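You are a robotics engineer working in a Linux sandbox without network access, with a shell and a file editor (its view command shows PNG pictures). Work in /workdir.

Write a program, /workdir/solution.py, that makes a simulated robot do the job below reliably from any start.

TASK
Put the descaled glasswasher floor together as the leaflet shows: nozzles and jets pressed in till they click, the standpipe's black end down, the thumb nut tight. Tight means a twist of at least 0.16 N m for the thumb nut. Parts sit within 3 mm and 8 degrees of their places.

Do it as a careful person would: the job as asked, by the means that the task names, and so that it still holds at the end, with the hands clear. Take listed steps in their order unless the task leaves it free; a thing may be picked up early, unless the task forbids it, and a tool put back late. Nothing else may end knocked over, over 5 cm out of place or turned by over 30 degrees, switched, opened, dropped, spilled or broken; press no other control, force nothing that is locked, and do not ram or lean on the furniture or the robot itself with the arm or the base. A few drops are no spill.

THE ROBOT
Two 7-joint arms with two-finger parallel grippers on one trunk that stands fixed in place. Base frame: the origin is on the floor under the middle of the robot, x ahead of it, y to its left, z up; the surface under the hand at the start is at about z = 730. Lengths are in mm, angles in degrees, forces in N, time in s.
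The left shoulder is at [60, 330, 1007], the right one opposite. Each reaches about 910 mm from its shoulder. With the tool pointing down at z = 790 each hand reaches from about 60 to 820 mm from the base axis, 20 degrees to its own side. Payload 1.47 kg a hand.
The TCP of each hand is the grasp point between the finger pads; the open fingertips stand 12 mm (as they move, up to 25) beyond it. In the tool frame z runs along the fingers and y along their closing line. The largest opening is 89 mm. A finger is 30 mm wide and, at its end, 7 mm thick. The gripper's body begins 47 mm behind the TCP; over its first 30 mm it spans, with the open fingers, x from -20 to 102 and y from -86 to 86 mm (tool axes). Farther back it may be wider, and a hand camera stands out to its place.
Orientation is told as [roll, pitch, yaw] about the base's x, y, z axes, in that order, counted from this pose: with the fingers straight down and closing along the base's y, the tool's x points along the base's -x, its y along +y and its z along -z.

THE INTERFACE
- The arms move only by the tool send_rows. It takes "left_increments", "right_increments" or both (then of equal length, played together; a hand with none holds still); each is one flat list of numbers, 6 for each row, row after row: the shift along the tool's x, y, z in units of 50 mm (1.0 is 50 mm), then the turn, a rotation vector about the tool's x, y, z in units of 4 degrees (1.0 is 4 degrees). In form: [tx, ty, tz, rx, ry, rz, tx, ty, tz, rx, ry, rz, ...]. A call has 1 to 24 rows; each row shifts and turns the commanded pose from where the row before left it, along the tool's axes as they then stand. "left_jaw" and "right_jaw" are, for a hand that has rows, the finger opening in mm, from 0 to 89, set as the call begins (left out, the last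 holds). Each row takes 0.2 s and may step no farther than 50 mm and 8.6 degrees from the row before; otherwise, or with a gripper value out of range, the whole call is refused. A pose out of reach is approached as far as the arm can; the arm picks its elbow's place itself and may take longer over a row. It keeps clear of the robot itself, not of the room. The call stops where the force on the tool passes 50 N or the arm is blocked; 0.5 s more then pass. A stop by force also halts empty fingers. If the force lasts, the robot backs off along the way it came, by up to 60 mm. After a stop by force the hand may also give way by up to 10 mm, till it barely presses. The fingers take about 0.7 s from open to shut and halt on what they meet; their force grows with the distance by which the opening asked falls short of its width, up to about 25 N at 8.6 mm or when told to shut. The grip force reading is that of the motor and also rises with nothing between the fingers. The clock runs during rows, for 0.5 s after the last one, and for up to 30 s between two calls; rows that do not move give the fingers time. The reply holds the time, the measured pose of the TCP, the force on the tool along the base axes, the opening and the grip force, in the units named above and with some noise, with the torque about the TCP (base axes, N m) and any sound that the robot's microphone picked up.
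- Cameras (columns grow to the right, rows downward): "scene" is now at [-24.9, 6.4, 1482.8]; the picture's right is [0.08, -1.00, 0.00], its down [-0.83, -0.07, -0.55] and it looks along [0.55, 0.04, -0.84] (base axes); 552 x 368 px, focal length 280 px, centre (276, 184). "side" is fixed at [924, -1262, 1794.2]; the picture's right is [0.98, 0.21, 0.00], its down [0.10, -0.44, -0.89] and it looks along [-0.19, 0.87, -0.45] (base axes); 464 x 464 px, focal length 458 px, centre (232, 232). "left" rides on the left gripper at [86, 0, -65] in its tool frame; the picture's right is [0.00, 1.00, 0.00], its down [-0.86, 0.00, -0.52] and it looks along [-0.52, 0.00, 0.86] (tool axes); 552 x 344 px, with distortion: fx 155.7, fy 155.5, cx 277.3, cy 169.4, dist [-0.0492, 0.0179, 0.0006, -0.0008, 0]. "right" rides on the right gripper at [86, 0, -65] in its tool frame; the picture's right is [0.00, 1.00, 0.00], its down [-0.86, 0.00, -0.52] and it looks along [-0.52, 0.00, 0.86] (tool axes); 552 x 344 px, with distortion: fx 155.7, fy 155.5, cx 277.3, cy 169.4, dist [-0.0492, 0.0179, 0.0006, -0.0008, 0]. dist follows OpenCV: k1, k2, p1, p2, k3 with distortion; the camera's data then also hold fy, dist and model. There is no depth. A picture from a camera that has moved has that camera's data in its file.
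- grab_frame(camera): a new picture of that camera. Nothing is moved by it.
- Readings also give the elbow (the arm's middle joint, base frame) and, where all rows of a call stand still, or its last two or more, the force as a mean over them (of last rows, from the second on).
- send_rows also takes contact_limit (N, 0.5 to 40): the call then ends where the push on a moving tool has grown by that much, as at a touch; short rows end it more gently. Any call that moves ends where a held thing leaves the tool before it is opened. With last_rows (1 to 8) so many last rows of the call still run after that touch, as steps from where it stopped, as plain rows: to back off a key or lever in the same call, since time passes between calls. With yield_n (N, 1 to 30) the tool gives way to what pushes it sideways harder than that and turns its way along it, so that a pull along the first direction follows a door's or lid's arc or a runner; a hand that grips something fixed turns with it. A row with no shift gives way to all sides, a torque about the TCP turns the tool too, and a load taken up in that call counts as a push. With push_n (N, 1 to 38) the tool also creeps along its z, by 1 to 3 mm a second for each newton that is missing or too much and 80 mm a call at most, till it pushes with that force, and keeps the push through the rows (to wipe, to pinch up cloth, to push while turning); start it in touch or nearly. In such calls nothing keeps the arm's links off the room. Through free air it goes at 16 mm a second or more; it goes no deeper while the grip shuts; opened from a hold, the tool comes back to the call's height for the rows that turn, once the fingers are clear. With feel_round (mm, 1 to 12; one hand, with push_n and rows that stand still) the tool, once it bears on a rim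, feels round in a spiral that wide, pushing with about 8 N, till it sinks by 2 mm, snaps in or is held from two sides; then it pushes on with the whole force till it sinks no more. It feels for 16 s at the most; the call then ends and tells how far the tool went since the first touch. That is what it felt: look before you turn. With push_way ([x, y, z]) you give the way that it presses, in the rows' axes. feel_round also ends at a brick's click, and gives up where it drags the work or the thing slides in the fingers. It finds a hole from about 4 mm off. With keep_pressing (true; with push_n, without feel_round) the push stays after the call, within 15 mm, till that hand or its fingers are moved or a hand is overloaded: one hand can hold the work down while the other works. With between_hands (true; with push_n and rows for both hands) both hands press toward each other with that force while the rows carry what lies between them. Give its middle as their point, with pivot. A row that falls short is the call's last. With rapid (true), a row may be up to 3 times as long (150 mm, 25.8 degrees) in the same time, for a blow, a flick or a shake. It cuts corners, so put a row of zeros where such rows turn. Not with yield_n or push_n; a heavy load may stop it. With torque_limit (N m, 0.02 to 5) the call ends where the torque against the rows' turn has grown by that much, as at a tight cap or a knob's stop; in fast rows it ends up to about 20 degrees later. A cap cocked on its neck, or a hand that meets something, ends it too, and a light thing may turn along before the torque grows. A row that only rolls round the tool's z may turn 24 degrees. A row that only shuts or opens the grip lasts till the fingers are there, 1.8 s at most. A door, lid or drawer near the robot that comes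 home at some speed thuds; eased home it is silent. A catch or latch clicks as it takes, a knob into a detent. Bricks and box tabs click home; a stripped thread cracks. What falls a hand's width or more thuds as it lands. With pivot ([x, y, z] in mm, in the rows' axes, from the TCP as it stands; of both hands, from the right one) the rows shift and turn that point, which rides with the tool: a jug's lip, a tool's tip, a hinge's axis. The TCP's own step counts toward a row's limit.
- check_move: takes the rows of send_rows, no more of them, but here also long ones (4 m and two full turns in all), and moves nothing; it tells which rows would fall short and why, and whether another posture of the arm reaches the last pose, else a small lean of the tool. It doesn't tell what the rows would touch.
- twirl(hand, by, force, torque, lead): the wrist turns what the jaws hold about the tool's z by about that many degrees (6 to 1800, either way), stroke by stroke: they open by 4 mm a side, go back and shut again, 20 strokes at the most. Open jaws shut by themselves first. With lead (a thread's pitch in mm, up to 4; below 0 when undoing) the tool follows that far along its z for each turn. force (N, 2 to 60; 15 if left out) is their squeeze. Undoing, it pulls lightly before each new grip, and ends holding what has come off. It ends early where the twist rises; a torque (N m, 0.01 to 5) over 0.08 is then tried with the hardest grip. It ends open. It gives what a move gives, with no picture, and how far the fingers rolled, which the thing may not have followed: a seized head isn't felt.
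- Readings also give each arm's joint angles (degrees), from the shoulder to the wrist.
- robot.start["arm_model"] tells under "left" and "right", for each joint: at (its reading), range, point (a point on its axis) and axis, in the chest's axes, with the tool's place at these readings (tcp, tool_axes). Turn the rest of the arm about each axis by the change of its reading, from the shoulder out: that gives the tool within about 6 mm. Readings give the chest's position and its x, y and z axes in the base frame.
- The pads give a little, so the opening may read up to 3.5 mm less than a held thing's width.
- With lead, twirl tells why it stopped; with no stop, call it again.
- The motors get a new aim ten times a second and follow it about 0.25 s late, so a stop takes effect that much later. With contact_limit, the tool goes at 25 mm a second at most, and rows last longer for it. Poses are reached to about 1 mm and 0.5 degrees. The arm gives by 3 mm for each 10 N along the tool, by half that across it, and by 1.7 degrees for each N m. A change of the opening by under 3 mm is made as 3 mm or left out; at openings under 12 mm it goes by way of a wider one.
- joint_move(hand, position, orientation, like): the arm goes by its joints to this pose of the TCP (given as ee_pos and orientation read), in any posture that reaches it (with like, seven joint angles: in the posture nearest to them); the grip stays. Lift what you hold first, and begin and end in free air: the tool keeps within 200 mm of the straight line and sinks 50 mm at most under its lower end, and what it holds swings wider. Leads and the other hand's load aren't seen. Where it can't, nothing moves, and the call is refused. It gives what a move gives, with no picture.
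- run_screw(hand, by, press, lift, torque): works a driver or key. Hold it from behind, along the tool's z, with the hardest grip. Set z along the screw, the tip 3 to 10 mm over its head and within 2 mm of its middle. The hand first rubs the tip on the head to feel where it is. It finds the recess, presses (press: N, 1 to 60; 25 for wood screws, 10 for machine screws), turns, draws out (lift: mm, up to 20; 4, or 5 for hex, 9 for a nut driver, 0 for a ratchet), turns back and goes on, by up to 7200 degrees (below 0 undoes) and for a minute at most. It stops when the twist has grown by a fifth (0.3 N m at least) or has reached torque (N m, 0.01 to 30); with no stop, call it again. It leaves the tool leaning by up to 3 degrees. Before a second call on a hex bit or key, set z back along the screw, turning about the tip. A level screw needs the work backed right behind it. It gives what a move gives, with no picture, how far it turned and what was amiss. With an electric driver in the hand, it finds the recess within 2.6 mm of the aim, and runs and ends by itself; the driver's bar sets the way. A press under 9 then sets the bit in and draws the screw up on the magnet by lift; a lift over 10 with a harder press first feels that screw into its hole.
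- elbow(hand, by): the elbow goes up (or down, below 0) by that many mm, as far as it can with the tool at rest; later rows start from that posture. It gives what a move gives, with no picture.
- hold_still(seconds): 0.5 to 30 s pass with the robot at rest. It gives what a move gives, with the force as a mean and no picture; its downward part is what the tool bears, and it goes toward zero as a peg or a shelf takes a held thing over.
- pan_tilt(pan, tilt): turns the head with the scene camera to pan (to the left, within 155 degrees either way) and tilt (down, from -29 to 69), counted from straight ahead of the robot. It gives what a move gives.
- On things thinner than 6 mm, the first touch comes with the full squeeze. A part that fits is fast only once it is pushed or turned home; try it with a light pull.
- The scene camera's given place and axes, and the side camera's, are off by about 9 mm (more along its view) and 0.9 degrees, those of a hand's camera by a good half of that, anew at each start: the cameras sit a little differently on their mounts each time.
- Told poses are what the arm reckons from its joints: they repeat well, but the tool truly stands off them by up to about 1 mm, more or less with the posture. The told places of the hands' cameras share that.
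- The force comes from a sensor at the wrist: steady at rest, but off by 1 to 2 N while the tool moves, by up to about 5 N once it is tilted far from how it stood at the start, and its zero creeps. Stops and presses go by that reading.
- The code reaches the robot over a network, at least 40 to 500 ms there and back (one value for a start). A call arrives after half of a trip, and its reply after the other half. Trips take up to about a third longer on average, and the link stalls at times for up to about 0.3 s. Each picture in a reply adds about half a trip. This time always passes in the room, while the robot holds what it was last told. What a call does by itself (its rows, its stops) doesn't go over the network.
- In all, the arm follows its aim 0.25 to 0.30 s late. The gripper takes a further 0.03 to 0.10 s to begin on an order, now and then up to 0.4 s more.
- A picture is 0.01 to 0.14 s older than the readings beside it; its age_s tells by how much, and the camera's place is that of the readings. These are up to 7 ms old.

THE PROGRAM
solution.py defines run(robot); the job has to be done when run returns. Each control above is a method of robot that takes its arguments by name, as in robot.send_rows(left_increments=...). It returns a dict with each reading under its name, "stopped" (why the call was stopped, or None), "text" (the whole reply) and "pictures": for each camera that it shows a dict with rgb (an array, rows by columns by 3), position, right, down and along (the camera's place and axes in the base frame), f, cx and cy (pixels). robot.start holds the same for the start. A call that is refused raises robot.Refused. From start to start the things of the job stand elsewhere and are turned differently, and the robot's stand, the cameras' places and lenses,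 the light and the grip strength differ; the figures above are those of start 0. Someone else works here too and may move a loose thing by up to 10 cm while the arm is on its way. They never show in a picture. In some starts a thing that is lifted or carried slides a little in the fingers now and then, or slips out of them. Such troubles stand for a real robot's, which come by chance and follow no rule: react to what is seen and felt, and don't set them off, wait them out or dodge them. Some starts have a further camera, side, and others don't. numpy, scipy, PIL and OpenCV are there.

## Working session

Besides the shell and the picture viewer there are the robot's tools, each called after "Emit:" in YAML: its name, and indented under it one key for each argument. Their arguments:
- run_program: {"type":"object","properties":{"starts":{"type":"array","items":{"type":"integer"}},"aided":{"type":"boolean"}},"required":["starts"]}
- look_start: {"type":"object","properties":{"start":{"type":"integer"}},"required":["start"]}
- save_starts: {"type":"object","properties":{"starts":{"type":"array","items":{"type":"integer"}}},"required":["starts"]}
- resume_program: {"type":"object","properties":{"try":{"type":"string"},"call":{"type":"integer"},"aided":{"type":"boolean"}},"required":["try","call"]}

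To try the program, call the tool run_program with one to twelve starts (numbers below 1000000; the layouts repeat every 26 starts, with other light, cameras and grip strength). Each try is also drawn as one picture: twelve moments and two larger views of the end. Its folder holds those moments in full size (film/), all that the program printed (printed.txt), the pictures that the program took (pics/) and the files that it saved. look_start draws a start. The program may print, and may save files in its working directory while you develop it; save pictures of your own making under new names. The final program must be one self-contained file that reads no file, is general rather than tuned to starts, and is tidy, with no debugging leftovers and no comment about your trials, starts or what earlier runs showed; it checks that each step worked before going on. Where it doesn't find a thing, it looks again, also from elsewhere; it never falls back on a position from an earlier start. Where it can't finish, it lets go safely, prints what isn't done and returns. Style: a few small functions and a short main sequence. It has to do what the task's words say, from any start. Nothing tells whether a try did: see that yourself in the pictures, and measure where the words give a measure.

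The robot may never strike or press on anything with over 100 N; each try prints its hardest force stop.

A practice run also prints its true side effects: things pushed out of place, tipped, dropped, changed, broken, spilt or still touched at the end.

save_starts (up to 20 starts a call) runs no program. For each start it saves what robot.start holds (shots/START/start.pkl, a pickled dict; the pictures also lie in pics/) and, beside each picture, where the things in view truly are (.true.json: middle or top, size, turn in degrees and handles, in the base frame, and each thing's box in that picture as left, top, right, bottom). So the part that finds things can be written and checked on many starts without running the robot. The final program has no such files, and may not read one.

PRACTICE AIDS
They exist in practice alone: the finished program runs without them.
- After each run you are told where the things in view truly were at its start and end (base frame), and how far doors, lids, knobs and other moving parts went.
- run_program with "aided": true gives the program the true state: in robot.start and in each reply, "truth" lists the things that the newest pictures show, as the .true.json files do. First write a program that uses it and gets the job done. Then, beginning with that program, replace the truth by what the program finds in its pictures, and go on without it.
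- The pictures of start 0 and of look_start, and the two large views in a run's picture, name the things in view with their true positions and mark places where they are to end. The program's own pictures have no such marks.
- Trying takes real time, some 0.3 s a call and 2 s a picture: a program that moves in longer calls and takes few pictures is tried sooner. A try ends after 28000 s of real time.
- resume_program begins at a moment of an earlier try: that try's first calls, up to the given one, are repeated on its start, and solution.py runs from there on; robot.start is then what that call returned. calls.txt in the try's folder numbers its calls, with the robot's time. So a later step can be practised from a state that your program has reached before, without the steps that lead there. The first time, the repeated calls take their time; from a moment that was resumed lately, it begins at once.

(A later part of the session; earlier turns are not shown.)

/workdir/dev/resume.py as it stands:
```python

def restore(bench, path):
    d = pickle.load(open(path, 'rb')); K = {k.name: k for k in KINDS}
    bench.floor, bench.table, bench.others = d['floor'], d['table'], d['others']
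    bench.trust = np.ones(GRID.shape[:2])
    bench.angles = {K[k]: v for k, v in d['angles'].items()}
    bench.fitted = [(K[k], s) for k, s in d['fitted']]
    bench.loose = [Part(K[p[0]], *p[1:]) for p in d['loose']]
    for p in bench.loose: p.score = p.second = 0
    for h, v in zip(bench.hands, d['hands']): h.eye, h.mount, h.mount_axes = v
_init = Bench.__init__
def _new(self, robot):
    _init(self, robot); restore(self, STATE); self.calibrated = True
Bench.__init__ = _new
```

Emit:
run_program:
  starts: [62,63,64,65,66,67,68,69,70,71,72,73]

```text
start 62: the program ran to its end; ended at 1333 s after 800 calls; force stops 0; side effects: none; picture: runs/037_start62/film.png
truly, at the start (base frame, mm): glasswasher floor middle [654.0, -41.0, 799.0], turned -90.0 degrees; filter cup middle [524.0, -371.0, 750.0], turned 86.0 degrees; strainer lid middle [488.0, -495.0, 741.0], turned 166.0 degrees; filter cup middle [795.0, -397.0, 750.0], turned -98.0 degrees; strainer lid middle [539.0, -252.0, 741.0], turned 0.0 degrees; standpipe middle [682.0, -285.0, 759.0], turned -158.0 degrees; bearing bush middle [571.0, -452.0, 737.0], turned 3.0 degrees; wash arm middle [631.0, 154.0, 739.0], turned 3.0 degrees; spacer middle [437.0, -213.0, 737.0], turned -49.0 degrees; rinse arm middle [579.0, 236.0, 738.0], turned -1.0 degrees; thrust washer middle [740.0, -286.0, 734.0], turned 152.0 degrees; wash nozzle middle [498.0, 461.0, 740.0], turned 37.0 degrees; wash nozzle middle [825.0, 263.0, 740.0], turned 116.0 degrees; wash nozzle middle [446.0, 402.0, 740.0], turned -64.0 degrees; wash nozzle middle [702.0, 418.0, 740.0], turned -104.0 degrees; rinse jet middle [637.0, 431.0, 737.0], turned 112.0 degrees
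truly, at the end (base frame, mm): glasswasher floor middle [654.0, -41.0, 799.0], turned -90.0 degrees; filter cup middle [570.0, -141.0, 757.0], turned 100.0 degrees; strainer lid middle [568.0, 58.0, 781.0], turned -149.0 degrees; filter cup middle [569.0, 58.0, 757.0], turned -55.0 degrees; strainer lid middle [570.0, -141.0, 781.0], turned 0.0 degrees; standpipe middle [739.0, -131.0, 766.0], turned -149.0 degrees; bearing bush middle [653.0, -41.0, 792.0], turned 42.0 degrees; wash arm middle [654.0, -41.0, 809.0], turned -90.0 degrees; rinse arm middle [654.0, -42.0, 840.0], turned -1.0 degrees; thrust washer middle [654.0, -42.0, 853.0], turned 149.0 degrees; wash nozzle middle [653.0, -156.0, 816.0], turned 133.0 degrees; wash nozzle middle [653.0, -101.0, 816.0], turned -19.0 degrees; wash nozzle middle [654.0, 19.0, 816.0], turned -120.0 degrees; rinse jet middle [766.0, -44.0, 847.0], turned 172.0 degrees; rinse jet middle [542.0, -40.0, 847.0], turned 174.0 degrees; rinse jet middle [599.0, -41.0, 847.0], turned 148.0 degrees

start 63: the program ran to its end; ended at 1368 s after 787 calls; force stops 0; side effects: none; picture: runs/037_start63/film.png
truly, at the start (base frame, mm): glasswasher floor middle [615.0, -100.0, 799.0], turned -90.0 degrees; filter cup middle [465.0, -355.0, 750.0], turned -69.0 degrees; strainer lid middle [687.0, -520.0, 741.0], turned 143.0 degrees; filter cup middle [562.0, -358.0, 750.0], turned 23.0 degrees; strainer lid middle [785.0, -353.0, 741.0], turned 2.0 degrees; standpipe middle [530.0, -487.0, 759.0], turned 178.0 degrees; bearing bush middle [695.0, -324.0, 737.0], turned -175.0 degrees; wash arm middle [594.0, 109.0, 739.0], turned 5.0 degrees; spacer middle [423.0, -191.0, 737.0], turned -119.0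 degrees; rinse arm middle [714.0, 182.0, 738.0], turned 0.0 degrees; thrust washer middle [586.0, -421.0, 734.0], turned -94.0 degrees; wash nozzle middle [769.0, 263.0, 740.0], turned 3.0 degrees; wash nozzle middle [553.0, 374.0, 739.0], turned -3.0 degrees; wash nozzle middle [555.0, 195.0, 740.0], turned -159.0 degrees; wash nozzle middle [487.0, 366.0, 740.0], turned -91.0 degrees; rinse jet middle [760.0, 380.0, 737.0], turned 151.0 degrees
truly, at the end (base frame, mm): glasswasher floor middle [615.0, -100.0, 799.0], turned -90.0 degrees; filter cup middle [530.0, 0.0, 757.0], turned -39.0 degrees; strainer lid middle [529.0, -200.0, 781.0], turned 173.0 degrees; filter cup middle [530.0, -200.0, 757.0], turned 38.0 degrees; strainer lid middle [530.0, 0.0, 781.0], turned 17.0 degrees; standpipe middle [700.0, -190.0, 766.0], turned -152.0 degrees; bearing bush middle [615.0, -100.0, 792.0], turned -155.0 degrees; wash arm middle [615.0, -100.0, 809.0], turned 89.0 degrees; spacer middle [615.0, -100.0, 825.0], turned -102.0 degrees; rinse arm middle [615.0, -100.0, 840.0], turned -1.0 degrees; thrust washer middle [615.0, -101.0, 853.0], turned -78.0 degrees; wash nozzle middle [612.0, -215.0, 816.0], turned 44.0 degrees; wash nozzle middle [613.0, -160.0, 816.0], turned -128.0 degrees; wash nozzle middle [616.0, -40.0, 816.0], turned -139.0 degrees; rinse jet middle [727.0, -103.0, 847.0], turned -176.0 degrees; rinse jet middle [560.0, -99.0, 847.0], turned -180.0 degrees

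start 64: the program ran to its end; ended at 1408 s after 784 calls; force stops 0; side effects: none; picture: runs/037_start64/film.png
truly, at the start (base frame, mm): glasswasher floor middle [558.0, 61.0, 799.0], turned -87.0 degrees; filter cup middle [480.0, -205.0, 750.0], turned -58.0 degrees; strainer lid middle [574.0, -191.0, 741.0], turned -88.0 degrees; filter cup middle [533.0, -350.0, 750.0], turned 161.0 degrees; strainer lid middle [443.0, -389.0, 741.0], turned -4.0 degrees; standpipe middle [421.0, -292.0, 759.0], turned -126.0 degrees; bearing bush middle [682.0, -274.0, 737.0], turned -105.0 degrees; wash arm middle [555.0, 265.0, 739.0], turned 2.0 degrees; spacer middle [813.0, -377.0, 737.0], turned 171.0 degrees; rinse arm middle [543.0, 355.0, 738.0], turned 1.0 degrees; thrust washer middle [401.0, -199.0, 734.0], turned -105.0 degrees; wash nozzle middle [739.0, 496.0, 740.0], turned 112.0 degrees; wash nozzle middle [372.0, 380.0, 740.0], turned 89.0 degrees; wash nozzle middle [722.0, 439.0, 740.0], turned 34.0 degrees; wash nozzle middle [769.0, 439.0, 740.0], turned 142.0 degrees; rinse jet middle [580.0, 526.0, 737.0], turned 63.0 degrees
truly, at the end (base frame, mm): glasswasher floor middle [558.0, 61.0, 799.0], turned -87.0 degrees; filter cup middle [479.0, -44.0, 757.0], turned -44.0 degrees; strainer lid middle [479.0, -43.0, 781.0], turned -73.0 degrees; filter cup middle [468.0, 156.0, 757.0], turned -152.0 degrees; strainer lid middle [468.0, 157.0, 781.0], turned 56.0 degrees; standpipe middle [648.0, -24.0, 766.0], turned -103.0 degrees; bearing bush middle [558.0, 60.0, 792.0], turned -61.0 degrees; wash arm middle [557.0, 61.0, 809.0], turned -86.0 degrees; spacer middle [558.0, 61.0, 825.0], turned -144.0 degrees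; rinse arm middle [558.0, 61.0, 840.0], turned 3.0 degrees; thrust washer middle [558.0, 61.0, 853.0], turned -90.0 degrees; wash nozzle middle [565.0, -54.0, 816.0], turned 103.0 degrees; wash nozzle middle [562.0, 1.0, 816.0], turned 95.0 degrees; wash nozzle middle [549.0, 175.0, 816.0], turned 22.0 degrees; wash nozzle middle [553.0, 121.0, 816.0], turned 130.0 degrees; rinse jet middle [446.0, 55.0, 847.0], turned -167.0 degrees
Trying again: the fingers met something at the rinse arm

start 65: the program ran to its end; ended at 1661 s after 879 calls; force stops 0; side effects: none; picture: runs/037_start65/film.png
truly, at the start (base frame, mm): glasswasher floor middle [583.0, -165.0, 799.0], turned -87.0 degrees; filter cup middle [482.0, -604.0, 750.0], turned -165.0 degrees; strainer lid middle [506.0, -497.0, 741.0], turned -28.0 degrees; filter cup middle [681.0, -394.0, 750.0], turned -93.0 degrees; strainer lid middle [597.0, -552.0, 741.0], turned -45.0 degrees; standpipe middle [846.0, -570.0, 759.0], turned -77.0 degrees; bearing bush middle [757.0, -375.0, 737.0], turned -123.0 degrees; wash arm middle [583.0, 56.0, 739.0], turned -9.0 degrees; spacer middle [582.0, -448.0, 737.0], turned 76.0 degrees; rinse arm middle [615.0, 133.0, 738.0], turned 0.0 degrees; thrust washer middle [600.0, -365.0, 734.0], turned 162.0 degrees; wash nozzle middle [475.0, 208.0, 740.0], turned 15.0 degrees; wash nozzle middle [463.0, 293.0, 740.0], turned 113.0 degrees; wash nozzle middle [432.0, 197.0, 740.0], turned -58.0 degrees; wash nozzle middle [824.0, 62.0, 740.0], turned 142.0 degrees; rinse jet middle [734.0, 339.0, 737.0], turned -153.0 degrees
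truly, at the end (base frame, mm): glasswasher floor middle [643.0, -155.0, 799.0], turned -86.0 degrees; filter cup middle [550.0, -61.0, 757.0], turned -105.0 degrees; strainer lid middle [550.0, -61.0, 781.0], turned 27.0 degrees; filter cup middle [566.0, -260.0, 757.0], turned -79.0 degrees; strainer lid middle [566.0, -260.0, 781.0], turned -15.0 degrees; standpipe middle [735.0, -237.0, 766.0], turned -1.0 degrees; bearing bush middle [643.0, -155.0, 792.0], turned -108.0 degrees; wash arm middle [643.0, -155.0, 809.0], turned 93.0 degrees; rinse arm middle [643.0, -155.0, 840.0], turned 4.0 degrees; rinse jet middle [532.0, -163.0, 847.0], turned -180.0 degrees; rinse jet middle [698.0, -151.0, 847.0], turned -173.0 degrees; thumb nut middle [643.0, -155.0, 866.0], turned 174.0 degrees; player front shell middle [475.0, 646.0, 737.0], turned 0.0 degrees; nozzle holder middle [610.0, 235.0, 737.0], turned -90.0 degrees
Trying again: the wash arm slipped out of the fingers
Trying again: the jet slipped out of the fingers

start 66: the program ran to its end; ended at 1675 s after 808 calls; force stops 0; side effects: none; picture: runs/037_start66/film.png
truly, at the start (base frame, mm): glasswasher floor middle [557.0, 58.0, 799.0], turned 171.0 degrees; filter cup middle [682.0, -175.0, 750.0], turned -41.0 degrees; strainer lid middle [516.0, -159.0, 741.0], turned -7.0 degrees; filter cup middle [427.0, -189.0, 750.0], turned -61.0 degrees; strainer lid middle [465.0, -307.0, 741.0], turned 137.0 degrees; standpipe middle [337.0, -300.0, 759.0], turned -63.0 degrees; bearing bush middle [439.0, -396.0, 737.0], turned -148.0 degrees; wash arm middle [337.0, 83.0, 739.0], turned -87.0 degrees; spacer middle [704.0, -329.0, 737.0], turned 53.0 degrees;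 rinse arm middle [416.0, 280.0, 738.0], turned -2.0 degrees; thrust washer middle [530.0, -234.0, 734.0], turned 111.0 degrees; wash nozzle middle [593.0, 252.0, 740.0], turned -158.0 degrees; wash nozzle middle [314.0, 329.0, 740.0], turned 28.0 degrees; wash nozzle middle [573.0, 338.0, 740.0], turned -76.0 degrees; wash nozzle middle [424.0, 342.0, 740.0], turned -137.0 degrees; rinse jet middle [615.0, 386.0, 737.0], turned 129.0 degrees
truly, at the end (base frame, mm): glasswasher floor middle [557.0, 58.0, 799.0], turned 171.0 degrees; filter cup middle [669.0, 126.0, 757.0], turned -12.0 degrees; strainer lid middle [669.0, 127.0, 781.0], turned 8.0 degrees; filter cup middle [471.0, 157.0, 757.0], turned -30.0 degrees; strainer lid middle [471.0, 157.0, 781.0], turned -178.0 degrees; standpipe middle [454.0, -12.0, 766.0], turned -28.0 degrees; bearing bush middle [557.0, 58.0, 792.0], turned -90.0 degrees; wash arm middle [557.0, 58.0, 809.0], turned -10.0 degrees; spacer middle [557.0, 58.0, 825.0], turned 94.0 degrees; rinse arm middle [556.0, 58.0, 840.0], turned -98.0 degrees; wash nozzle middle [670.0, 39.0, 816.0], turned -62.0 degrees; wash nozzle middle [616.0, 48.0, 816.0], turned -8.0 degrees; wash nozzle middle [444.0, 78.0, 816.0], turned 1.0 degrees; wash nozzle middle [498.0, 69.0, 816.0], turned -54.0 degrees; rinse jet middle [564.0, 112.0, 847.0], turned 109.0 degrees; rinse jet middle [541.0, -53.0, 847.0], turned 76.0 degrees

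start 67: the program ran to its end; ended at 2055 s after 1089 calls; force stops 0; side effects: none; picture: runs/037_start67/film.png
truly, at the start (base frame, mm): glasswasher floor middle [662.0, -72.0, 799.0], turned -177.0 degrees; filter cup middle [822.0, -388.0, 750.0], turned -37.0 degrees; strainer lid middle [492.0, -375.0, 741.0], turned 92.0 degrees; filter cup middle [641.0, -270.0, 750.0], turned -26.0 degrees; strainer lid middle [572.0, -366.0, 741.0], turned -87.0 degrees; standpipe middle [650.0, -368.0, 759.0], turned 65.0 degrees; bearing bush middle [654.0, -470.0, 737.0], turned -53.0 degrees; wash arm middle [628.0, 144.0, 739.0], turned 3.0 degrees; spacer middle [764.0, -282.0, 737.0], turned 68.0 degrees; rinse arm middle [587.0, 247.0, 738.0], turned -174.0 degrees; thrust washer middle [561.0, -459.0, 734.0], turned -50.0 degrees; wash nozzle middle [611.0, 442.0, 740.0], turned 109.0 degrees; wash nozzle middle [440.0, 162.0, 740.0], turned 154.0 degrees; wash nozzle middle [569.0, 421.0, 740.0], turned -96.0 degrees; wash nozzle middle [510.0, 458.0, 740.0], turned 24.0 degrees; rinse jet middle [439.0, -96.0, 737.0], turned -137.0 degrees
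truly, at the end (base frame, mm): glasswasher floor middle [662.0, -72.0, 799.0], turned -177.0 degrees; filter cup middle [757.0, 19.0, 757.0], turned 8.0 degrees; strainer lid middle [756.0, 19.0, 781.0], turned -178.0 degrees; filter cup middle [557.0, 8.0, 757.0], turned 34.0 degrees; strainer lid middle [557.0, 8.0, 781.0], turned -57.0 degrees; standpipe middle [577.0, -162.0, 766.0], turned 87.0 degrees; bearing bush middle [661.0, -71.0, 792.0], turned -15.0 degrees; wash arm middle [661.0, -71.0, 809.0], turned 4.0 degrees; rinse arm middle [662.0, -72.0, 840.0], turned 94.0 degrees; wash nozzle middle [547.0, -80.0, 816.0], turned 26.0 degrees; thumb nut middle [662.0, -72.0, 866.0], turned 167.0 degrees; nozzle holder middle [610.0, 335.0, 737.0], turned -90.0 degrees; player front shell middle [475.0, 746.0, 737.0], turned 0.0 degrees
Trying again: the thumb nut does not come tight
Trying again: the thumb nut is not where it was
Trying again: the thumb nut is not where it was
Trying again: the thumb nut is not where it was
Trying again: the thumb nut is not where it was
Trying again: the thumb nut is not where it was
Trying again: the thumb nut is not where it was
Trying again: the thumb nut is not where it was
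Stopped, as the thumb nut gave too much trouble. Not fitted: thumb nut

start 68: the program ran to its end; ended at 1845 s after 960 calls; force stops 0; side effects: none; picture: runs/037_start68/film.png
truly, at the start (base frame, mm): glasswasher floor middle [635.0, -82.0, 799.0], turned -91.0 degrees; filter cup middle [620.0, -400.0, 750.0], turned 176.0 degrees; strainer lid middle [540.0, -464.0, 741.0], turned 154.0 degrees; filter cup middle [713.0, -414.0, 750.0], turned -13.0 degrees; strainer lid middle [570.0, -562.0, 741.0], turned 79.0 degrees; standpipe middle [749.0, -523.0, 759.0], turned 143.0 degrees; bearing bush middle [783.0, -268.0, 737.0], turned 85.0 degrees; wash arm middle [674.0, 118.0, 739.0], turned 1.0 degrees; spacer middle [515.0, -338.0, 737.0], turned 41.0 degrees; rinse arm middle [665.0, 183.0, 738.0], turned 0.0 degrees; thrust washer middle [836.0, -165.0, 734.0], turned 27.0 degrees; wash nozzle middle [654.0, 226.0, 740.0], turned 129.0 degrees; wash nozzle middle [491.0, 308.0, 740.0], turned -31.0 degrees; rinse jet middle [502.0, 129.0, 737.0], turned 136.0 degrees; rinse jet middle [564.0, 425.0, 737.0], turned -160.0 degrees; thumb nut middle [597.0, -291.0, 738.0], turned 87.0 degrees
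truly, at the end (base frame, mm): glasswasher floor middle [635.0, -82.0, 799.0], turned -91.0 degrees; filter cup middle [548.0, -182.0, 757.0], turned -169.0 degrees; strainer lid middle [549.0, -181.0, 781.0], turned -176.0 degrees; filter cup middle [551.0, 19.0, 757.0], turned 16.0 degrees; strainer lid middle [551.0, 19.0, 781.0], turned 139.0 degrees; standpipe middle [719.0, -174.0, 766.0], turned 178.0 degrees; bearing bush middle [635.0, -82.0, 792.0], turned 128.0 degrees; wash arm middle [635.0, -82.0, 809.0], turned -89.0 degrees; spacer middle [635.0, -83.0, 825.0], turned 55.0 degrees; rinse arm middle [635.0, -82.0, 840.0], turned -59.0 degrees; thrust washer middle [836.0, -165.0, 734.0], turned 27.0 degrees; wash nozzle middle [634.0, -22.0, 816.0], turned -62.0 degrees; wash nozzle middle [632.0, 33.0, 816.0], turned 132.0 degrees; rinse jet middle [577.0, 14.0, 847.0], turned 124.0 degrees; rinse jet middle [607.0, -35.0, 847.0], turned 79.0 degrees; thumb nut middle [597.0, -291.0, 738.0], turned 87.0 degrees
Trying again: the jet is not where it was
Trying again: the jet is out of reach
Trying again: the jet is out of reach
Trying again: the jet is out of reach
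Trying again: the jet is out of reach
Trying again: the jet is out of reach
Trying again: the jet is out of reach
Trying again: the jet is out of reach
Stopped, as the jet gave too much trouble. Not fitted: jet, washer, thumb nut

start 69: the program ran to its end; ended at 1310 s after 823 calls; force stops 0; side effects: none; picture: runs/037_start69/film.png
truly, at the start (base frame, mm): glasswasher floor middle [556.0, 8.0, 799.0], turned -87.0 degrees; filter cup middle [408.0, -264.0, 750.0], turned 98.0 degrees; strainer lid middle [615.0, -224.0, 741.0], turned -38.0 degrees; filter cup middle [695.0, -490.0, 750.0], turned 179.0 degrees; strainer lid middle [642.0, -376.0, 741.0], turned 70.0 degrees; standpipe middle [442.0, -447.0, 759.0], turned -31.0 degrees; bearing bush middle [557.0, -423.0, 737.0], turned 44.0 degrees; wash arm middle [534.0, 226.0, 739.0], turned 0.0 degrees; spacer middle [456.0, -191.0, 737.0], turned -6.0 degrees; rinse arm middle [594.0, 292.0, 738.0], turned 0.0 degrees; thrust washer middle [417.0, -359.0, 734.0], turned 55.0 degrees; wash nozzle middle [676.0, 460.0, 740.0], turned 59.0 degrees; wash nozzle middle [423.0, 389.0, 740.0], turned 84.0 degrees; wash nozzle middle [514.0, 490.0, 740.0], turned -20.0 degrees; rinse jet middle [385.0, 314.0, 737.0], turned -78.0 degrees; rinse jet middle [598.0, 522.0, 737.0], turned 95.0 degrees
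truly, at the end (base frame, mm): glasswasher floor middle [556.0, 8.0, 799.0], turned -87.0 degrees; filter cup middle [466.0, 105.0, 757.0], turned 127.0 degrees; strainer lid middle [475.0, -95.0, 781.0], turned -23.0 degrees; filter cup middle [475.0, -95.0, 757.0], turned -135.0 degrees; strainer lid middle [466.0, 104.0, 781.0], turned 129.0 degrees; standpipe middle [645.0, -78.0, 766.0], turned 15.0 degrees; bearing bush middle [556.0, 9.0, 792.0], turned 103.0 degrees; wash arm middle [556.0, 8.0, 809.0], turned -88.0 degrees; spacer middle [556.0, 8.0, 825.0], turned -45.0 degrees; rinse arm middle [556.0, 7.0, 840.0], turned 3.0 degrees; thrust washer middle [556.0, 8.0, 853.0], turned 55.0 degrees; wash nozzle middle [560.0, -107.0, 816.0], turned 173.0 degrees; wash nozzle middle [554.0, 68.0, 816.0], turned 30.0 degrees; wash nozzle middle [558.0, -52.0, 816.0], turned 86.0 degrees; wash nozzle middle [552.0, 123.0, 816.0], turned -34.0 degrees; rinse jet middle [668.0, 13.0, 847.0], turned -171.0 degrees
Trying again: the strainer lid is not where it was

start 70: the program ran to its end; ended at 1300 s after 758 calls; force stops 0; side effects: none; picture: runs/037_start70/film.png
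truly, at the start (base frame, mm): glasswasher floor middle [538.0, -96.0, 799.0], turned -84.0 degrees; filter cup middle [581.0, -450.0, 750.0], turned 111.0 degrees; strainer lid middle [478.0, -329.0, 741.0], turned -2.0 degrees; filter cup middle [559.0, -567.0, 750.0], turned -141.0 degrees; strainer lid middle [699.0, -395.0, 741.0], turned 170.0 degrees; standpipe middle [456.0, -400.0, 759.0], turned -118.0 degrees; bearing bush middle [730.0, -324.0, 737.0], turned -151.0 degrees; wash arm middle [565.0, 107.0, 739.0], turned 0.0 degrees; spacer middle [470.0, -580.0, 737.0], turned 104.0 degrees; rinse arm middle [516.0, 172.0, 738.0], turned 3.0 degrees; thrust washer middle [379.0, -474.0, 734.0], turned -26.0 degrees; wash nozzle middle [597.0, 357.0, 740.0], turned -152.0 degrees; wash nozzle middle [541.0, 405.0, 740.0], turned -134.0 degrees; wash nozzle middle [730.0, 393.0, 740.0], turned -23.0 degrees; rinse jet middle [407.0, 234.0, 737.0], turned 116.0 degrees; rinse jet middle [456.0, 387.0, 737.0], turned 83.0 degrees
truly, at the end (base frame, mm): glasswasher floor middle [538.0, -96.0, 799.0], turned -84.0 degrees; filter cup middle [464.0, -204.0, 757.0], turned 142.0 degrees; strainer lid middle [464.0, -203.0, 781.0], turned 12.0 degrees; filter cup middle [443.0, -5.0, 757.0], turned -62.0 degrees; strainer lid middle [443.0, -4.0, 781.0], turned -145.0 degrees; standpipe middle [632.0, -176.0, 766.0], turned -89.0 degrees; bearing bush middle [538.0, -95.0, 792.0], turned -118.0 degrees; wash arm middle [538.0, -96.0, 809.0], turned 95.0 degrees; spacer middle [539.0, -96.0, 825.0], turned -170.0 degrees; rinse arm middle [538.0, -96.0, 840.0], turned 6.0 degrees; thrust washer middle [539.0, -95.0, 853.0], turned 34.0 degrees; wash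 nozzle middle [529.0, 19.0, 816.0], turned 81.0 degrees; wash nozzle middle [543.0, -155.0, 816.0], turned 153.0 degrees; wash nozzle middle [547.0, -210.0, 816.0], turned -144.0 degrees; wash nozzle middle [533.0, -36.0, 816.0], turned -20.0 degrees; rinse jet middle [650.0, -86.0, 847.0], turned -166.0 degrees

start 71: the program ran to its end; ended at 1592 s after 928 calls; force stops 0; side effects: none; picture: runs/037_start71/film.png
truly, at the start (base frame, mm): glasswasher floor middle [600.0, -96.0, 799.0], turned -92.0 degrees; filter cup middle [826.0, -290.0, 750.0], turned 123.0 degrees; strainer lid middle [669.0, -303.0, 741.0], turned 88.0 degrees; filter cup middle [574.0, -347.0, 750.0], turned 14.0 degrees; strainer lid middle [712.0, -380.0, 741.0], turned 1.0 degrees; standpipe middle [603.0, -553.0, 759.0], turned -160.0 degrees; bearing bush middle [466.0, -297.0, 737.0], turned -41.0 degrees; wash arm middle [623.0, 108.0, 739.0], turned 4.0 degrees; spacer middle [622.0, -457.0, 737.0], turned -17.0 degrees; rinse arm middle [596.0, 177.0, 738.0], turned -2.0 degrees; thrust washer middle [500.0, -454.0, 734.0], turned -55.0 degrees; wash nozzle middle [508.0, 311.0, 740.0], turned -84.0 degrees; wash nozzle middle [689.0, 426.0, 740.0], turned 42.0 degrees; wash nozzle middle [448.0, 123.0, 740.0], turned 39.0 degrees; wash nozzle middle [458.0, 293.0, 740.0], turned 40.0 degrees; rinse jet middle [523.0, 367.0, 737.0], turned -132.0 degrees
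truly, at the end (base frame, mm): glasswasher floor middle [600.0, -96.0, 799.0], turned -92.0 degrees; filter cup middle [518.0, 7.0, 757.0], turned 174.0 degrees; strainer lid middle [513.0, -193.0, 781.0], turned 103.0 degrees; filter cup middle [513.0, -193.0, 757.0], turned 30.0 degrees; strainer lid middle [518.0, 7.0, 781.0], turned 31.0 degrees; standpipe middle [683.0, -188.0, 766.0], turned -130.0 degrees; bearing bush middle [600.0, -96.0, 792.0], turned -14.0 degrees; wash arm middle [600.0, -95.0, 809.0], turned 87.0 degrees; spacer middle [600.0, -95.0, 825.0], turned 29.0 degrees; rinse arm middle [600.0, -96.0, 840.0], turned -2.0 degrees; thrust washer middle [600.0, -96.0, 853.0], turned -26.0 degrees; wash nozzle middle [603.0, -36.0, 816.0], turned -121.0 degrees; wash nozzle middle [594.0, -210.0, 816.0], turned -11.0 degrees; wash nozzle middle [596.0, -155.0, 816.0], turned 99.0 degrees; rinse jet middle [655.0, -99.0, 847.0], turned -175.0 degrees; rinse jet middle [545.0, -94.0, 847.0], turned -109.0 degrees
Trying again: the filter cup is not where it was
Trying again: the jet slipped out of the fingers
Trying again: the fingers missed the jet
Trying again: the jet slipped out of the fingers

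start 72: the program ran to its end; ended at 1643 s after 792 calls; force stops 0; side effects: none; picture: runs/037_start72/film.png
truly, at the start (base frame, mm): glasswasher floor middle [630.0, -101.0, 799.0], turned -89.0 degrees; filter cup middle [394.0, -191.0, 750.0], turned 48.0 degrees; strainer lid middle [414.0, -315.0, 741.0], turned -39.0 degrees; filter cup middle [590.0, -466.0, 750.0], turned -177.0 degrees; strainer lid middle [474.0, -521.0, 741.0], turned 16.0 degrees; standpipe middle [404.0, -433.0, 759.0], turned -162.0 degrees; bearing bush middle [494.0, -348.0, 737.0], turned 15.0 degrees; wash arm middle [563.0, 100.0, 739.0], turned -1.0 degrees; spacer middle [745.0, -305.0, 737.0], turned -121.0 degrees; rinse arm middle [715.0, 167.0, 738.0], turned 177.0 degrees; thrust washer middle [643.0, -606.0, 734.0], turned 69.0 degrees; wash nozzle middle [722.0, 253.0, 740.0], turned -49.0 degrees; wash nozzle middle [402.0, 246.0, 740.0], turned -3.0 degrees; wash nozzle middle [489.0, 187.0, 740.0], turned 118.0 degrees; rinse jet middle [402.0, -47.0, 737.0], turned 87.0 degrees; rinse jet middle [522.0, 381.0, 737.0], turned -133.0 degrees
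truly, at the end (base frame, mm): glasswasher floor middle [630.0, -101.0, 799.0], turned -89.0 degrees; filter cup middle [542.0, -1.0, 757.0], turned 66.0 degrees; strainer lid middle [542.0, -1.0, 781.0], turned -9.0 degrees; filter cup middle [546.0, -201.0, 757.0], turned -147.0 degrees; strainer lid middle [545.0, -201.0, 781.0], turned 60.0 degrees; standpipe middle [717.0, -189.0, 766.0], turned -102.0 degrees; bearing bush middle [629.0, -100.0, 792.0], turned 29.0 degrees; wash arm middle [629.0, -100.0, 809.0], turned 90.0 degrees; spacer middle [629.0, -100.0, 825.0], turned -149.0 degrees; rinse arm middle [630.0, -100.0, 840.0], turned 180.0 degrees; thrust washer middle [629.0, -100.0, 853.0], turned 116.0 degrees; wash nozzle middle [630.0, -40.0, 817.0], turned 49.0 degrees; wash nozzle middle [629.0, -160.0, 816.0], turned -75.0 degrees; wash nozzle middle [628.0, -215.0, 816.0], turned 73.0 degrees; rinse jet middle [518.0, -100.0, 847.0], turned -155.0 degrees; rinse jet middle [575.0, -100.0, 847.0], turned 179.0 degrees

start 73: the program ran to its end; ended at 1495 s after 817 calls; force stops 0; side effects: none; picture: runs/037_start73/film.png
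truly, at the start (base frame, mm): glasswasher floor middle [615.0, -150.0, 799.0], turned -90.0 degrees; filter cup middle [681.0, -545.0, 750.0], turned -1.0 degrees; strainer lid middle [522.0, -487.0, 741.0], turned 167.0 degrees; filter cup middle [543.0, -377.0, 750.0], turned -65.0 degrees; strainer lid middle [638.0, -399.0, 741.0], turned 80.0 degrees; standpipe middle [587.0, -684.0, 759.0], turned -1.0 degrees; bearing bush middle [667.0, -485.0, 737.0], turned -97.0 degrees; wash arm middle [557.0, 59.0, 739.0], turned -178.0 degrees; spacer middle [447.0, -334.0, 737.0], turned -29.0 degrees; rinse arm middle [615.0, 133.0, 738.0], turned 0.0 degrees; thrust washer middle [531.0, -597.0, 734.0], turned 134.0 degrees; wash nozzle middle [493.0, 349.0, 740.0], turned 149.0 degrees; wash nozzle middle [819.0, 178.0, 740.0], turned 7.0 degrees; wash nozzle middle [607.0, 322.0, 740.0], turned -62.0 degrees; wash nozzle middle [810.0, 31.0, 740.0], turned -166.0 degrees; rinse jet middle [593.0, 387.0, 737.0], turned 82.0 degrees
truly, at the end (base frame, mm): glasswasher floor middle [614.0, -151.0, 799.0], turned -90.0 degrees; filter cup middle [528.0, -51.0, 757.0], turned 44.0 degrees; strainer lid middle [528.0, -50.0, 781.0], turned -132.0 degrees; filter cup middle [530.0, -251.0, 757.0], turned -50.0 degrees; strainer lid middle [530.0, -250.0, 781.0], turned 95.0 degrees; standpipe middle [700.0, -240.0, 766.0], turned 41.0 degrees; bearing bush middle [614.0, -150.0, 792.0], turned -57.0 degrees; wash arm middle [614.0, -150.0, 809.0], turned -91.0 degrees; rinse arm middle [614.0, -150.0, 840.0], turned -1.0 degrees; rinse jet middle [669.0, -151.0, 847.0], turned 171.0 degrees; rinse jet middle [502.0, -149.0, 847.0], turned -170.0 degrees; rinse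 jet middle [559.0, -149.0, 847.0], turned 128.0 degrees; thumb nut middle [614.0, -151.0, 866.0], turned 97.0 degrees; player front shell middle [475.0, 646.0, 737.0], turned 0.0 degrees; nozzle holder middle [610.0, 236.0, 737.0], turned -90.0 degrees
```

```bash
cd /workdir/dev; cat ev.sh; grep -n "Trying" ../runs/037_start67/trace.txt | head -3; n=$(grep -n "Trying" ../runs/037_start67/trace.txt | head -1 | cut -d: -f1); sed -n "$((n-22)),$((n+3))p" ../runs/037_start67/trace.txt | cut -c1-420
```

```text
#!/bin/bash
# ev.sh RUN PATTERN BEFORE : key events before each match
f=/workdir/runs/$1/trace.txt
grep -E "picture|REST|BORE|LOCATE|PLAN|Trying|  TOUCH \[|SET|OFFER|HELD|LOWER|FLOOR|stopped|  ARM" $f | awk '/picture/{p=$3;next}{print p, $0}' | sed -E "s/np.float64//g; s/  +/ /g; s/(REST \[\([^)]*\), \([^)]*\), \([^)]*\), \([^)]*\)).*/\1/; s/ J \[[^]]*\] ez [0-9]+//; s/; the commanded pose.*//; s/the force on the tool changed by as much as was asked/TOUCH/; s/\] \[\(.*//" | grep -B${3:-6} -E "$2" | cut -c1-170
1338:Trying again: the thumb nut does not come tight
1371:Trying again: the thumb nut is not where it was
1416:Trying again: the thumb nut is not where it was
  LOCATE thumb nut 0 [ 593.57 -564.3    -0.  ] [0.69] 730.0
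  . r 1247.0 [ 594.13 -564.3   790.6 ] h-30 [ 0. -0.] F [0.5 0.  1.1] w 47.6 J [-43, 36, 23, 99, -18, 47, 18] ez 1214 
  . r 1249.1 [ 594.13 -564.7   758.9 ] h-30 [ 0. -0.] F [ 0.9 -0.1  0.1] w 47.6 J [-42, 39, 21, 99, -19, 44, 18] ez 1200 
  . r 1250.7 [ 594.23 -564.9   759.2 ] h-30 [ 0. -0.] F [0.8 0.1 0.7] w 31.2 J [-42, 39, 21, 99, -19, 44, 18] ez 1200 
  WAY 0 50 0
  . r 1254.0 [662.43 -72.5  960.8 ] h30 [0. 0.] F [ 0.7  0.  -0.3] w 31.2 J [1, 46, 39, 59, -27, 83, 5] ez 1181 
  . r 1255.3 [662.53 -73.3  910.8 ] h30 [0. 0.] F [ 0.9  0.  -0.9] w 31.2 J [0, 46, 38, 66, -27, 75, 6] ez 1178 
  . r 1256.4 [662.43 -73.1  911.1 ] h30 [0. 0.] F [ 0.7 -0.2 -0.7] w 31.2 J [0, 46, 38, 66, -27, 75, 6] ez 1178 
  . picture 92
  HELD thumb nut [ 0.21 -1.13] [0.78]
  FLOOR [ 0.17  0.09 -0.06] [0.63]
  . r 1257.9 [662.03 -71.8  899.1 ] h30 [-0.  0.] F [ 0.9 -0.1 -0.5] w 31.2 J [0, 47, 40, 67, -29, 74, 7] ez 1174 
  . r 1259.2 [662.43 -72.   896.1 ] h30 [0. 0.] F [1.1 0.  0. ] w 31.2 J [0, 47, 40, 68, -29, 74, 7] ez 1173 ["stopped in row 2 (right hand): the force on the tool changed by as much as was asked; the commanded pose now lies on the row's line, as far along as the tool got"]
  LOWER [ 0.34 -0.38  1.9 ] [1.1 0.  0. ]
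  . r 1276.6 [662.03 -72.3  894.7 ] h32 [ 1. -1.] F [12.9  8.1  4.2] w 30.8 J [-1, 45, 39, 72, -28, 69, 5] ez 1182 ['the right tool went since the first touch: [-0.6, -0.3, -1.2]']
  . r 1277.5 [662.33 -72.1  894.6 ] h30 [ 0. -0.] F [13.5  8.5  6. ] w 30.8 J [0, 46, 38, 69, -28, 72, 6] ez 1178 
  LOWER [-0.33 -0.29  0.4 ] [13.5  8.5  6. ]
  . r 1342.6 [662.43 -72.1  892.9 ] h-130 [-0.  1.] F [1.2 0.  0.3] w 47.2 J [32, 43, -14, 67, 10, 71, 147] ez 1184 ['fingers rolled: 1060.0', 'strokes: 7']
  . r 1404.2 [662.73 -72.2  890.7 ] h-140 [0. 2.] F [1.1 0.3 0.3] w 47.2 J [34, 44, -19, 67, 15, 72, 155] ez 1182 ['fingers rolled: 910.0', 'strokes: 6']
  . r 1437.8 [662.33 -72.5  890.7 ] h32 [1. 1.] F [0.7 0.1 0.4] w 47.2 J [16, 42, 10, 68, -6, 70, -6] ez 1188 ['fingers rolled: 183.0', 'strokes: 4', 'stopped: the twist at the wrist rose to the torque asked for']
  . r 1449.8 [662.53 -72.3  890.9 ] h31 [0. 1.] F [0.9 0.2 0.6] w 47.6 J [16, 42, 9, 68, -6, 70, -4] ez 1188 ['fingers rolled: 1.0', 'strokes: 2', 'stopped: the twist at the wrist rose to the torque asked for']
  . r 1461.8 [662.63 -72.2  891.  ] h31 [0. 1.] F [1.  0.2 0.3] w 47.2 J [16, 42, 9, 68, -6, 70, -4] ez 1188 ['fingers rolled: 1.0', 'strokes: 2', 'stopped: the twist at the wrist rose to the torque asked for']
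Trying again: the thumb nut does not come tight
  . r 1464.2 [663.13 -72.6  930.7 ] h31 [0. 1.] F [0.8 0.1 0.1] w 47.6 J [17, 41, 9, 64, -6, 75, -5] ez 1192 
  WAY 0 0 0
  . r 1467.9 [ 400.23 -449.3   999.9 ] h0 [0. 0.] F [1.  0.2 0.5] w 47.6 J [-8, -22, -9, 133, -3, 69, -16] ez 1297 
```

```bash
cd /workdir/dev && grep -v "^  \. [lr]" ../runs/037_start68/trace.txt | grep -n "Trying\|STOCK\|PLANS\|LOCATE jet\|REST\|RACK" | tail -42 | cut -c1-260
```

```text
547:RACK [660. 284.   0.] 0.69
548:STOCK 3 of 3 nut(596,-290) 0.70/0.25 washer(834,-164) 0.65/0.00 jet(892,-102) 0.25/0.09
551:  REST [ 87.  89.  97.  86.  92.  94. 110.  57.  57.  57.]
552:  LOCATE jet 90 [890.59 -99.59 255.62] [0.86] 730.0
553:PLANS [np.float64(inf), np.float64(inf), np.float64(inf)]
554:Trying again: the jet is out of reach
569:RACK [660. 284.   0.] 0.7
570:STOCK 3 of 3 washer(836,-164) 0.75/0.00 nut(596,-290) 0.73/0.19 jet(890,-104) 0.34/0.00
574:  REST [57. 58. 59. 56. 61. 63. 77. 29. 29. 73.]
575:  LOCATE jet 90 [889.98 -99.42 254.91] [0.82] 730.0
576:PLANS [np.float64(inf), np.float64(inf), np.float64(inf)]
577:Trying again: the jet is out of reach
598:RACK [660. 284.   0.] 0.69
599:STOCK 3 of 3 washer(836,-164) 0.76/0.00 nut(596,-290) 0.73/0.13 jet(890,-102) 0.25/0.00
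603:  REST [50. 54. 59. 50. 52. 61. 74. 23. 23. 65.]
604:  LOCATE jet 90 [890.34 -99.97 256.18] [0.88] 730.0
605:PLANS [np.float64(inf), np.float64(inf), np.float64(inf)]
606:Trying again: the jet is out of reach
632:RACK [660. 284.   0.] 0.72
633:STOCK 3 of 3 nut(596,-290) 0.79/0.13 washer(836,-164) 0.66/0.00 jet(890,-102) 0.18/0.00
636:  REST [28. 31. 42. 31. 33. 37. 53.  4.  4. 31.]
637:  LOCATE jet 90 [890.38 -99.81 256.06] [0.82] 730.0
638:PLANS [np.float64(inf), np.float64(inf), np.float64(inf)]
639:Trying again: the jet is out of reach
665:RACK [660. 284.   0.] 0.68
666:STOCK 3 of 3 nut(596,-290) 0.80/0.17 washer(836,-164) 0.65/-0.00 jet(890,-102) 0.13/0.00
669:  REST [50. 53. 58. 51. 55. 56. 71. 22. 22. 55.]
670:  LOCATE jet 90 [ 890.36 -100.13  257.91] [0.88] 730.0
671:PLANS [np.float64(inf), np.float64(inf), np.float64(inf)]
672:Trying again: the jet is out of reach
698:RACK [660. 284.   0.] 0.69
699:STOCK 3 of 3 nut(596,-290) 0.81/0.14 washer(836,-164) 0.66/0.00 jet(890,-104) 0.10/0.00
702:  REST [73. 76. 82. 73. 73. 79. 95. 44. 44. 81.]
703:  LOCATE jet 90 [890.42 -99.91 255.31] [0.69] 730.0
704:PLANS [np.float64(inf), np.float64(inf), np.float64(inf)]
705:Trying again: the jet is out of reach
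731:RACK [660. 284.   0.] 0.73
732:STOCK 3 of 3 nut(596,-290) 0.81/0.15 washer(836,-164) 0.65/-0.00 jet(890,-102) 0.07/0.00
735:  REST [24. 27. 35. 25. 26. 32. 49.  3.  3.  8.]
736:  LOCATE jet 90 [890.53 -99.76 256.35] [0.79] 730.0
737:PLANS [np.float64(inf), np.float64(inf), np.float64(inf)]
738:Trying again: the jet is out of reach
```

```bash
cd /workdir/dev && grep -v "^  \. [lr]" ../runs/037_start68/trace.txt | grep -n "Trying\|STOCK\|LOCATE jet\|DONE jet" | head -30 | cut -c1-560; for r in ../runs/03[137]*/; do grep -h "strokes" $r/trace.txt | sed -E "s/.*\] h.*w [0-9.]+ J .* ez [0-9]+//" | tr -d '\n' | sed -E "s/fingers rolled: //g; s/'strokes: [0-9]+'//g; s/stopped: the twist at the wrist rose to the torque asked for/T/g; s/[][',]//g"; echo -n "  z: "; grep -B1 -h "strokes" $r/trace.txt | sed -E "s/.*LOWER \[ *[-0-9.]+ +[-0-9.]+ +([-0-9.]+).*/L\1/; s/^  \. . [0-9.]+ \[ *[-0-9.]+ +[-0-9.]+ +([0-9.]+).*/\1/" | tr '\n' ' '; echo; done
```

```text
28:STOCK 19 of 19 arm(666,182) 0.71/0.28 arm(674,118) 0.69/0.26 bush(782,-268) 0.85/0.00 nut(596,-290) 0.82/0.30 standpipe(748,-522) 0.78/0.21 cup(620,-400) 0.74/0.21 cup(712,-414) 0.69/0.21 washer(836,-166) 0.69/0.00 jet(566,426) 0.63/0.00 nozzle(490,308) 0.56/0.09 jet(500,126) 0.50/0.00 nozzle(654,228) 0.49/0.09 lid(540,-464) 0.49/0.00 spacer(514,-338) 0.46/0.22 nozzle(796,376) 0.37/0.09 jet(670,378) 0.34/0.00 jet(836,-66) 0.33/0.00 nozzle(868,198) 0.32/0.09 lid(568,-560) 0.17/0.00
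368:  LOCATE jet 90 [501.6  128.83 225.42] [0.85] 730.0
374:  LOCATE jet 90 [501.52 129.11 225.6 ] [0.9] 730.0
415:DONE jet 14 clock 858.2 912.3
419:  LOCATE jet 90 [672.89 375.04 154.85] [0.92] 730.0
425:  LOCATE jet 90 [672.93 375.14 153.76] [0.92] 730.0
467:DONE jet 15 clock 961.2 1015.8
471:  LOCATE jet 90 [563.84 424.31  19.3 ] [0.73] 730.0
477:  LOCATE jet 90 [563.59 424.4   19.33] [0.91] 730.0
483:  LOCATE jet 90 [564.51 409.78 270.87] [0.85] 730.0
489:  LOCATE jet 90 [564.77 409.9  270.28] [0.93] 730.0
525:DONE jet 16 clock 1091.1 1141.3
529:  LOCATE jet 90 [837.9  -66.03  35.5 ] [0.87] 730.0
536:  LOCATE jet 180 [839.04 -65.43 -24.43] [0.] 730.0
537:Trying again: the jet is not where it was
548:STOCK 3 of 3 nut(596,-290) 0.70/0.25 washer(834,-164) 0.65/0.00 jet(892,-102) 0.25/0.09
552:  LOCATE jet 90 [890.59 -99.59 255.62] [0.86] 730.0
554:Trying again: the jet is out of reach
570:STOCK 3 of 3 washer(836,-164) 0.75/0.00 nut(596,-290) 0.73/0.19 jet(890,-104) 0.34/0.00
575:  LOCATE jet 90 [889.98 -99.42 254.91] [0.82] 730.0
577:Trying again: the jet is out of reach
599:STOCK 3 of 3 washer(836,-164) 0.76/0.00 nut(596,-290) 0.73/0.13 jet(890,-102) 0.25/0.00
604:  LOCATE jet 90 [890.34 -99.97 256.18] [0.88] 730.0
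606:Trying again: the jet is out of reach
633:STOCK 3 of 3 nut(596,-290) 0.79/0.13 washer(836,-164) 0.66/0.00 jet(890,-102) 0.18/0.00
637:  LOCATE jet 90 [890.38 -99.81 256.06] [0.82] 730.0
639:Trying again: the jet is out of reach
666:STOCK 3 of 3 nut(596,-290) 0.80/0.17 washer(836,-164) 0.65/-0.00 jet(890,-102) 0.13/0.00
670:  LOCATE jet 90 [ 890.36 -100.13  257.91] [0.88] 730.0
672:Trying again: the jet is out of reach
 1060.0  900.0  183.0  T  z: 895.2 891.1 887.4 886.2 
 1060.0  910.0  132.0  T  z: L-1.5 887. 883.4 882.3 
 1050.0  910.0  183.0  T  z: L1.7 891.1 888.1 887.6 
 1060.0  910.0  207.0  T  z: 892.2 887.7 885. 883.9 
 1050.0  910.0  183.0  T  z: 896.2 892.8 889.4 888.6 
 1090.0  900.0  135.0  T  z: 894.6 890.5 885.9 885.5 
 1060.0  910.0  183.0  T  z: 896.3 891.8 889. 888.8 
 1060.0  910.0  182.0  T  z: 894.9 890.3 885.7 885.4 
 1060.0  910.0  183.0  T  z: L1.8 890.6 887. 886.4 
 1050.0  910.0  133.0  T  z: 894.9 890.4 886.4 885.8 
 1050.0  900.0  182.0  T  z: L1.8 891.8 889.4 889.1 
  z: 
 1050.0  910.0  207.0  T  z: L1.6 891.8 887.5 886.3 
 1050.0  910.0  182.0  T  z: 895.4 891.7 888.2 887.8 
 1060.0  910.0  182.0  T  z: 894.8 888.9 884.6 884.1 
 1050.0  910.0  139.0  T  z: L1.6 891.2 887.7 887.2 
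 1050.0  910.0  204.0  T  z: 895.3 890.8 885.7 883.7 
 1060.0  900.0  183.0  T  z: 896.4 890.6 887.5 886.7 
 1050.0  900.0  206.0  T  z: L-5. 884.7 881.4 880.8 
 1070.0  910.0  133.0  T  z: 897. 893.9 891.8 892.5 
 1060.0  900.0  182.0  T  z: L0.8 892.3 889.5 889.3 
  z: 
 1060.0  900.0  183.0  T  z: 895.1 892.1 888.1 887.7 
 1060.0  910.0  184.0  T  z: 896.6 892.4 890. 889.9 
 1070.0  900.0  133.0  T  z: 895.3 890.2 887. 886.7 
 1060.0  910.0  132.0  T  z: 894.5 890. 886.1 886. 
 891.0  900.0  363.0  T  z: L-2.4 888.7 885.4 883.7 
 1050.0  910.0  183.0  T  z: 893. 888.5 884.2 883.1 
 1090.0  900.0  134.0  T  z: 895.6 891.1 888.2 888.1 
 1060.0  910.0  183.0  T 1.0  T 1.0  T  z: L0.4 892.9 890.7 890.7 890.9 891. 
  z: 
 1050.0  910.0  183.0  T  z: 895.2 890.9 887.3 886.3 
 1060.0  900.0  183.0  T  z: 894.5 889.1 884.6 883.6 
 1060.0  910.0  182.0  T  z: 894.9 890.9 886.6 885.6 
 1050.0  910.0  183.0  T  z: L1.5 891.9 888.6 887.6 
 1060.0  900.0  183.0  T  z: 896.4 891.4 886.8 886.1 
```

```bash
cd /workdir/dev && cat t17.py; cat off2.py | head -50; ls ../runs/037_start68/*.pkl; grep LEAF ../runs/037_start68/trace.txt | tail -2; sed -n '/LOCATE jet 90 \[837.9/,/Trying/p' ../runs/037_start68/trace.txt | cut -c1-170
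```

```text
from off2 import *
import time
S=mod()
exec(open('resume.py').read(), S.__dict__)
def bench(path):
    b=S.Bench.__new__(S.Bench); hs=[]
    for side in('left','right'):
        h=S.Hand.__new__(S.Hand); h.side=side; h.sign=1 if side=='left' else -1
        h.shoulder=np.array([60,330*h.sign,1007.]); h.home=np.array([400,450*h.sign,1000.]); h.at=h.seen=h.home; h.axes=h.seen_axes=S.tool_axes(0); h.grip=None; h.fallen={}; h.shunned=[]; h.opening=70; h.joints=[0,0,0,0,0,68,0]; hs.append(h)
    b.left,b.right=b.hands=hs
    S.restore(b,path); return b
if __name__=='__main__':
  b=bench(sys.argv[1]); print(b.floor)
  for kind in S.KINDS:
    while b.open_spots(kind):
        t=time.time(); ways=S.ways_to_fit(b,kind); t1=time.time()
        plans=[(S.best_plan(b,S.Room(b.blocks(without=[p])),p,ways),p) for p in b.loose if p.kind is kind]
        (c,take,opt),p=min(plans,key=lambda r:r[0][0])
        print(kind.name,'(%d,%d)'%(p.x,p.y),'cost %.1f'%c,'minway %.1f'%min(w[0] for w in ways),take[1].hand.side,'lean',take[1].lean,'take %.1f h%d gap%d'%(take[0],take[2].heading,take[3]),'fit %.1f'%opt[0],opt[2],round(opt[3]),'t %.1f %.1f'%(t1-t,time.time()-t1))
        b.loose.remove(p); b.fitted.append((kind,opt[2]))
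        if kind.bar: b.angles[kind]=opt[3]
    if kind is S.NOZZLE: b.angles[S.WASH]=b.floor[2]
    if kind is S.JET: b.angles[S.RINSE]=b.floor[2]+90
from off import *
import os,re
np.set_printoptions(precision=2,suppress=True,linewidth=200)
class Hd:
    def __init__(s,**k): s.__dict__.update(k)
def source(files=None):
    return ''.join(open('/workdir/dev/s/'+f).read() for f in sorted(os.listdir('/workdir/dev/s')) if f.endswith('.py') and (files is None or f[0] in files))
def mod(files=None):
    m = types.ModuleType('sol'); sys.modules['sol']=m; exec(compile(source(files), 'sol', 'exec'), m.__dict__); return m
def load(S,s,run='023'):
    L,T=pickle.load(open(glob.glob(f'/workdir/runs/{run}_start{s}/survey.pkl')[0],'rb'))[:2]
    H={k:Hd(side=k,eye=np.zeros(9)) for k in('left','right')}
    V=[]
    for side,p,op,m,ma in L:
        H[side].mount,H[side].mount_axes=m,ma
        V.append(S.View(p,H[side],op))
    return H,V,T
def pics(run):
    d=glob.glob(f'/workdir/runs/{run}')[0]
    return [f for f in sorted(glob.glob(d+'/pics/*_*.png'),key=lambda f:int(os.path.basename(f).split('_')[0])) if not os.path.basename(f).startswith('000')][2:]
def views(S,run,idx,eyes=None):
    d=glob.glob(f'/workdir/runs/{run}')[0]; P=pics(run)
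    st=sorted(glob.glob(d+'/state*.pkl'),key=os.path.getmtime); st=pickle.load(open(st[-1],'rb')) if st else None
    H={k:Hd(side=k,eye=np.zeros(9),mount=np.array([86.4,0,-64.2]),mount_axes=np.array([[0,-.8564,-.5163],[1,0,0],[0,-.5163,.8564]])) for k in('left','right')}
    if st:
        for h,v in zip(H.values(),st['hands']): h.eye,h.mount,h.mount_axes=v; h.eye=np.r_[h.eye,0,0][:9]
    ops={}; w={}
    for l in open(d+('/trace.txt' if os.path.exists(d+'/trace.txt') else '/printed.txt')):
        m=re.match(r'  \. ([lr]) .* w ([\d.]+) J',l)
        if m: w[m[1]]=float(m[2])
        m=re.match(r'  \. picture (\d+)',l)
        if m: ops[int(m[1])]=dict(w)
    out=[]
    for i in idx:
        side='left' if 'left' in os.path.basename(P[i]) else 'right'
        out.append(S.View(loadpic(P[i]),H[side],ops.get(i,{}).get(side[0],70)))
    return H,out,st
../runs/037_start68/state0.pkl
../runs/037_start68/state1.pkl
../runs/037_start68/state10.pkl
../runs/037_start68/state11.pkl
../runs/037_start68/state12.pkl
../runs/037_start68/state13.pkl
../runs/037_start68/state14.pkl
../runs/037_start68/state15.pkl
../runs/037_start68/state16.pkl
../runs/037_start68/state2.pkl
../runs/037_start68/state3.pkl
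../runs/037_start68/state4.pkl
../runs/037_start68/state5.pkl
../runs/037_start68/state6.pkl
../runs/037_start68/state7.pkl
../runs/037_start68/state8.pkl
../runs/037_start68/state9.pkl
LEAF [ 922. -108.   -7.] 0.5
LEAF [ 922. -108.   -7.] 0.51
  LOCATE jet 90 [837.9  -66.03  35.5 ] [0.87] 730.0
PLANS [np.float64(inf), np.float64(inf), np.float64(23.4)]
PLAN jet 90 right lean 40 h 35 gap 16 2.1 None
  WAY 0 0 0
  . r 1155.8 [834.95 -67.06 816.1 ] h35 [ 23. -33.] F [-0.9  0.5  0.4] w 30.5 J [-4, 69, 37, 61, -37, 21, -5] ez 1070 
  . r 1157.0 [834.85 -67.86 814.7 ] h35 [ 23. -33.] F [-0.4 -0.4  0.1] w 30.5 J [-4, 69, 37, 61, -37, 21, -5] ez 1069 
  . picture 77
  REST [317. 312. 321. 322. 321. 378. 350. 352. 352. 374.]
  BORE 1.06
  LOCATE jet 180 [839.04 -65.43 -24.43] [0.] 730.0
Trying again: the jet is not where it was
```

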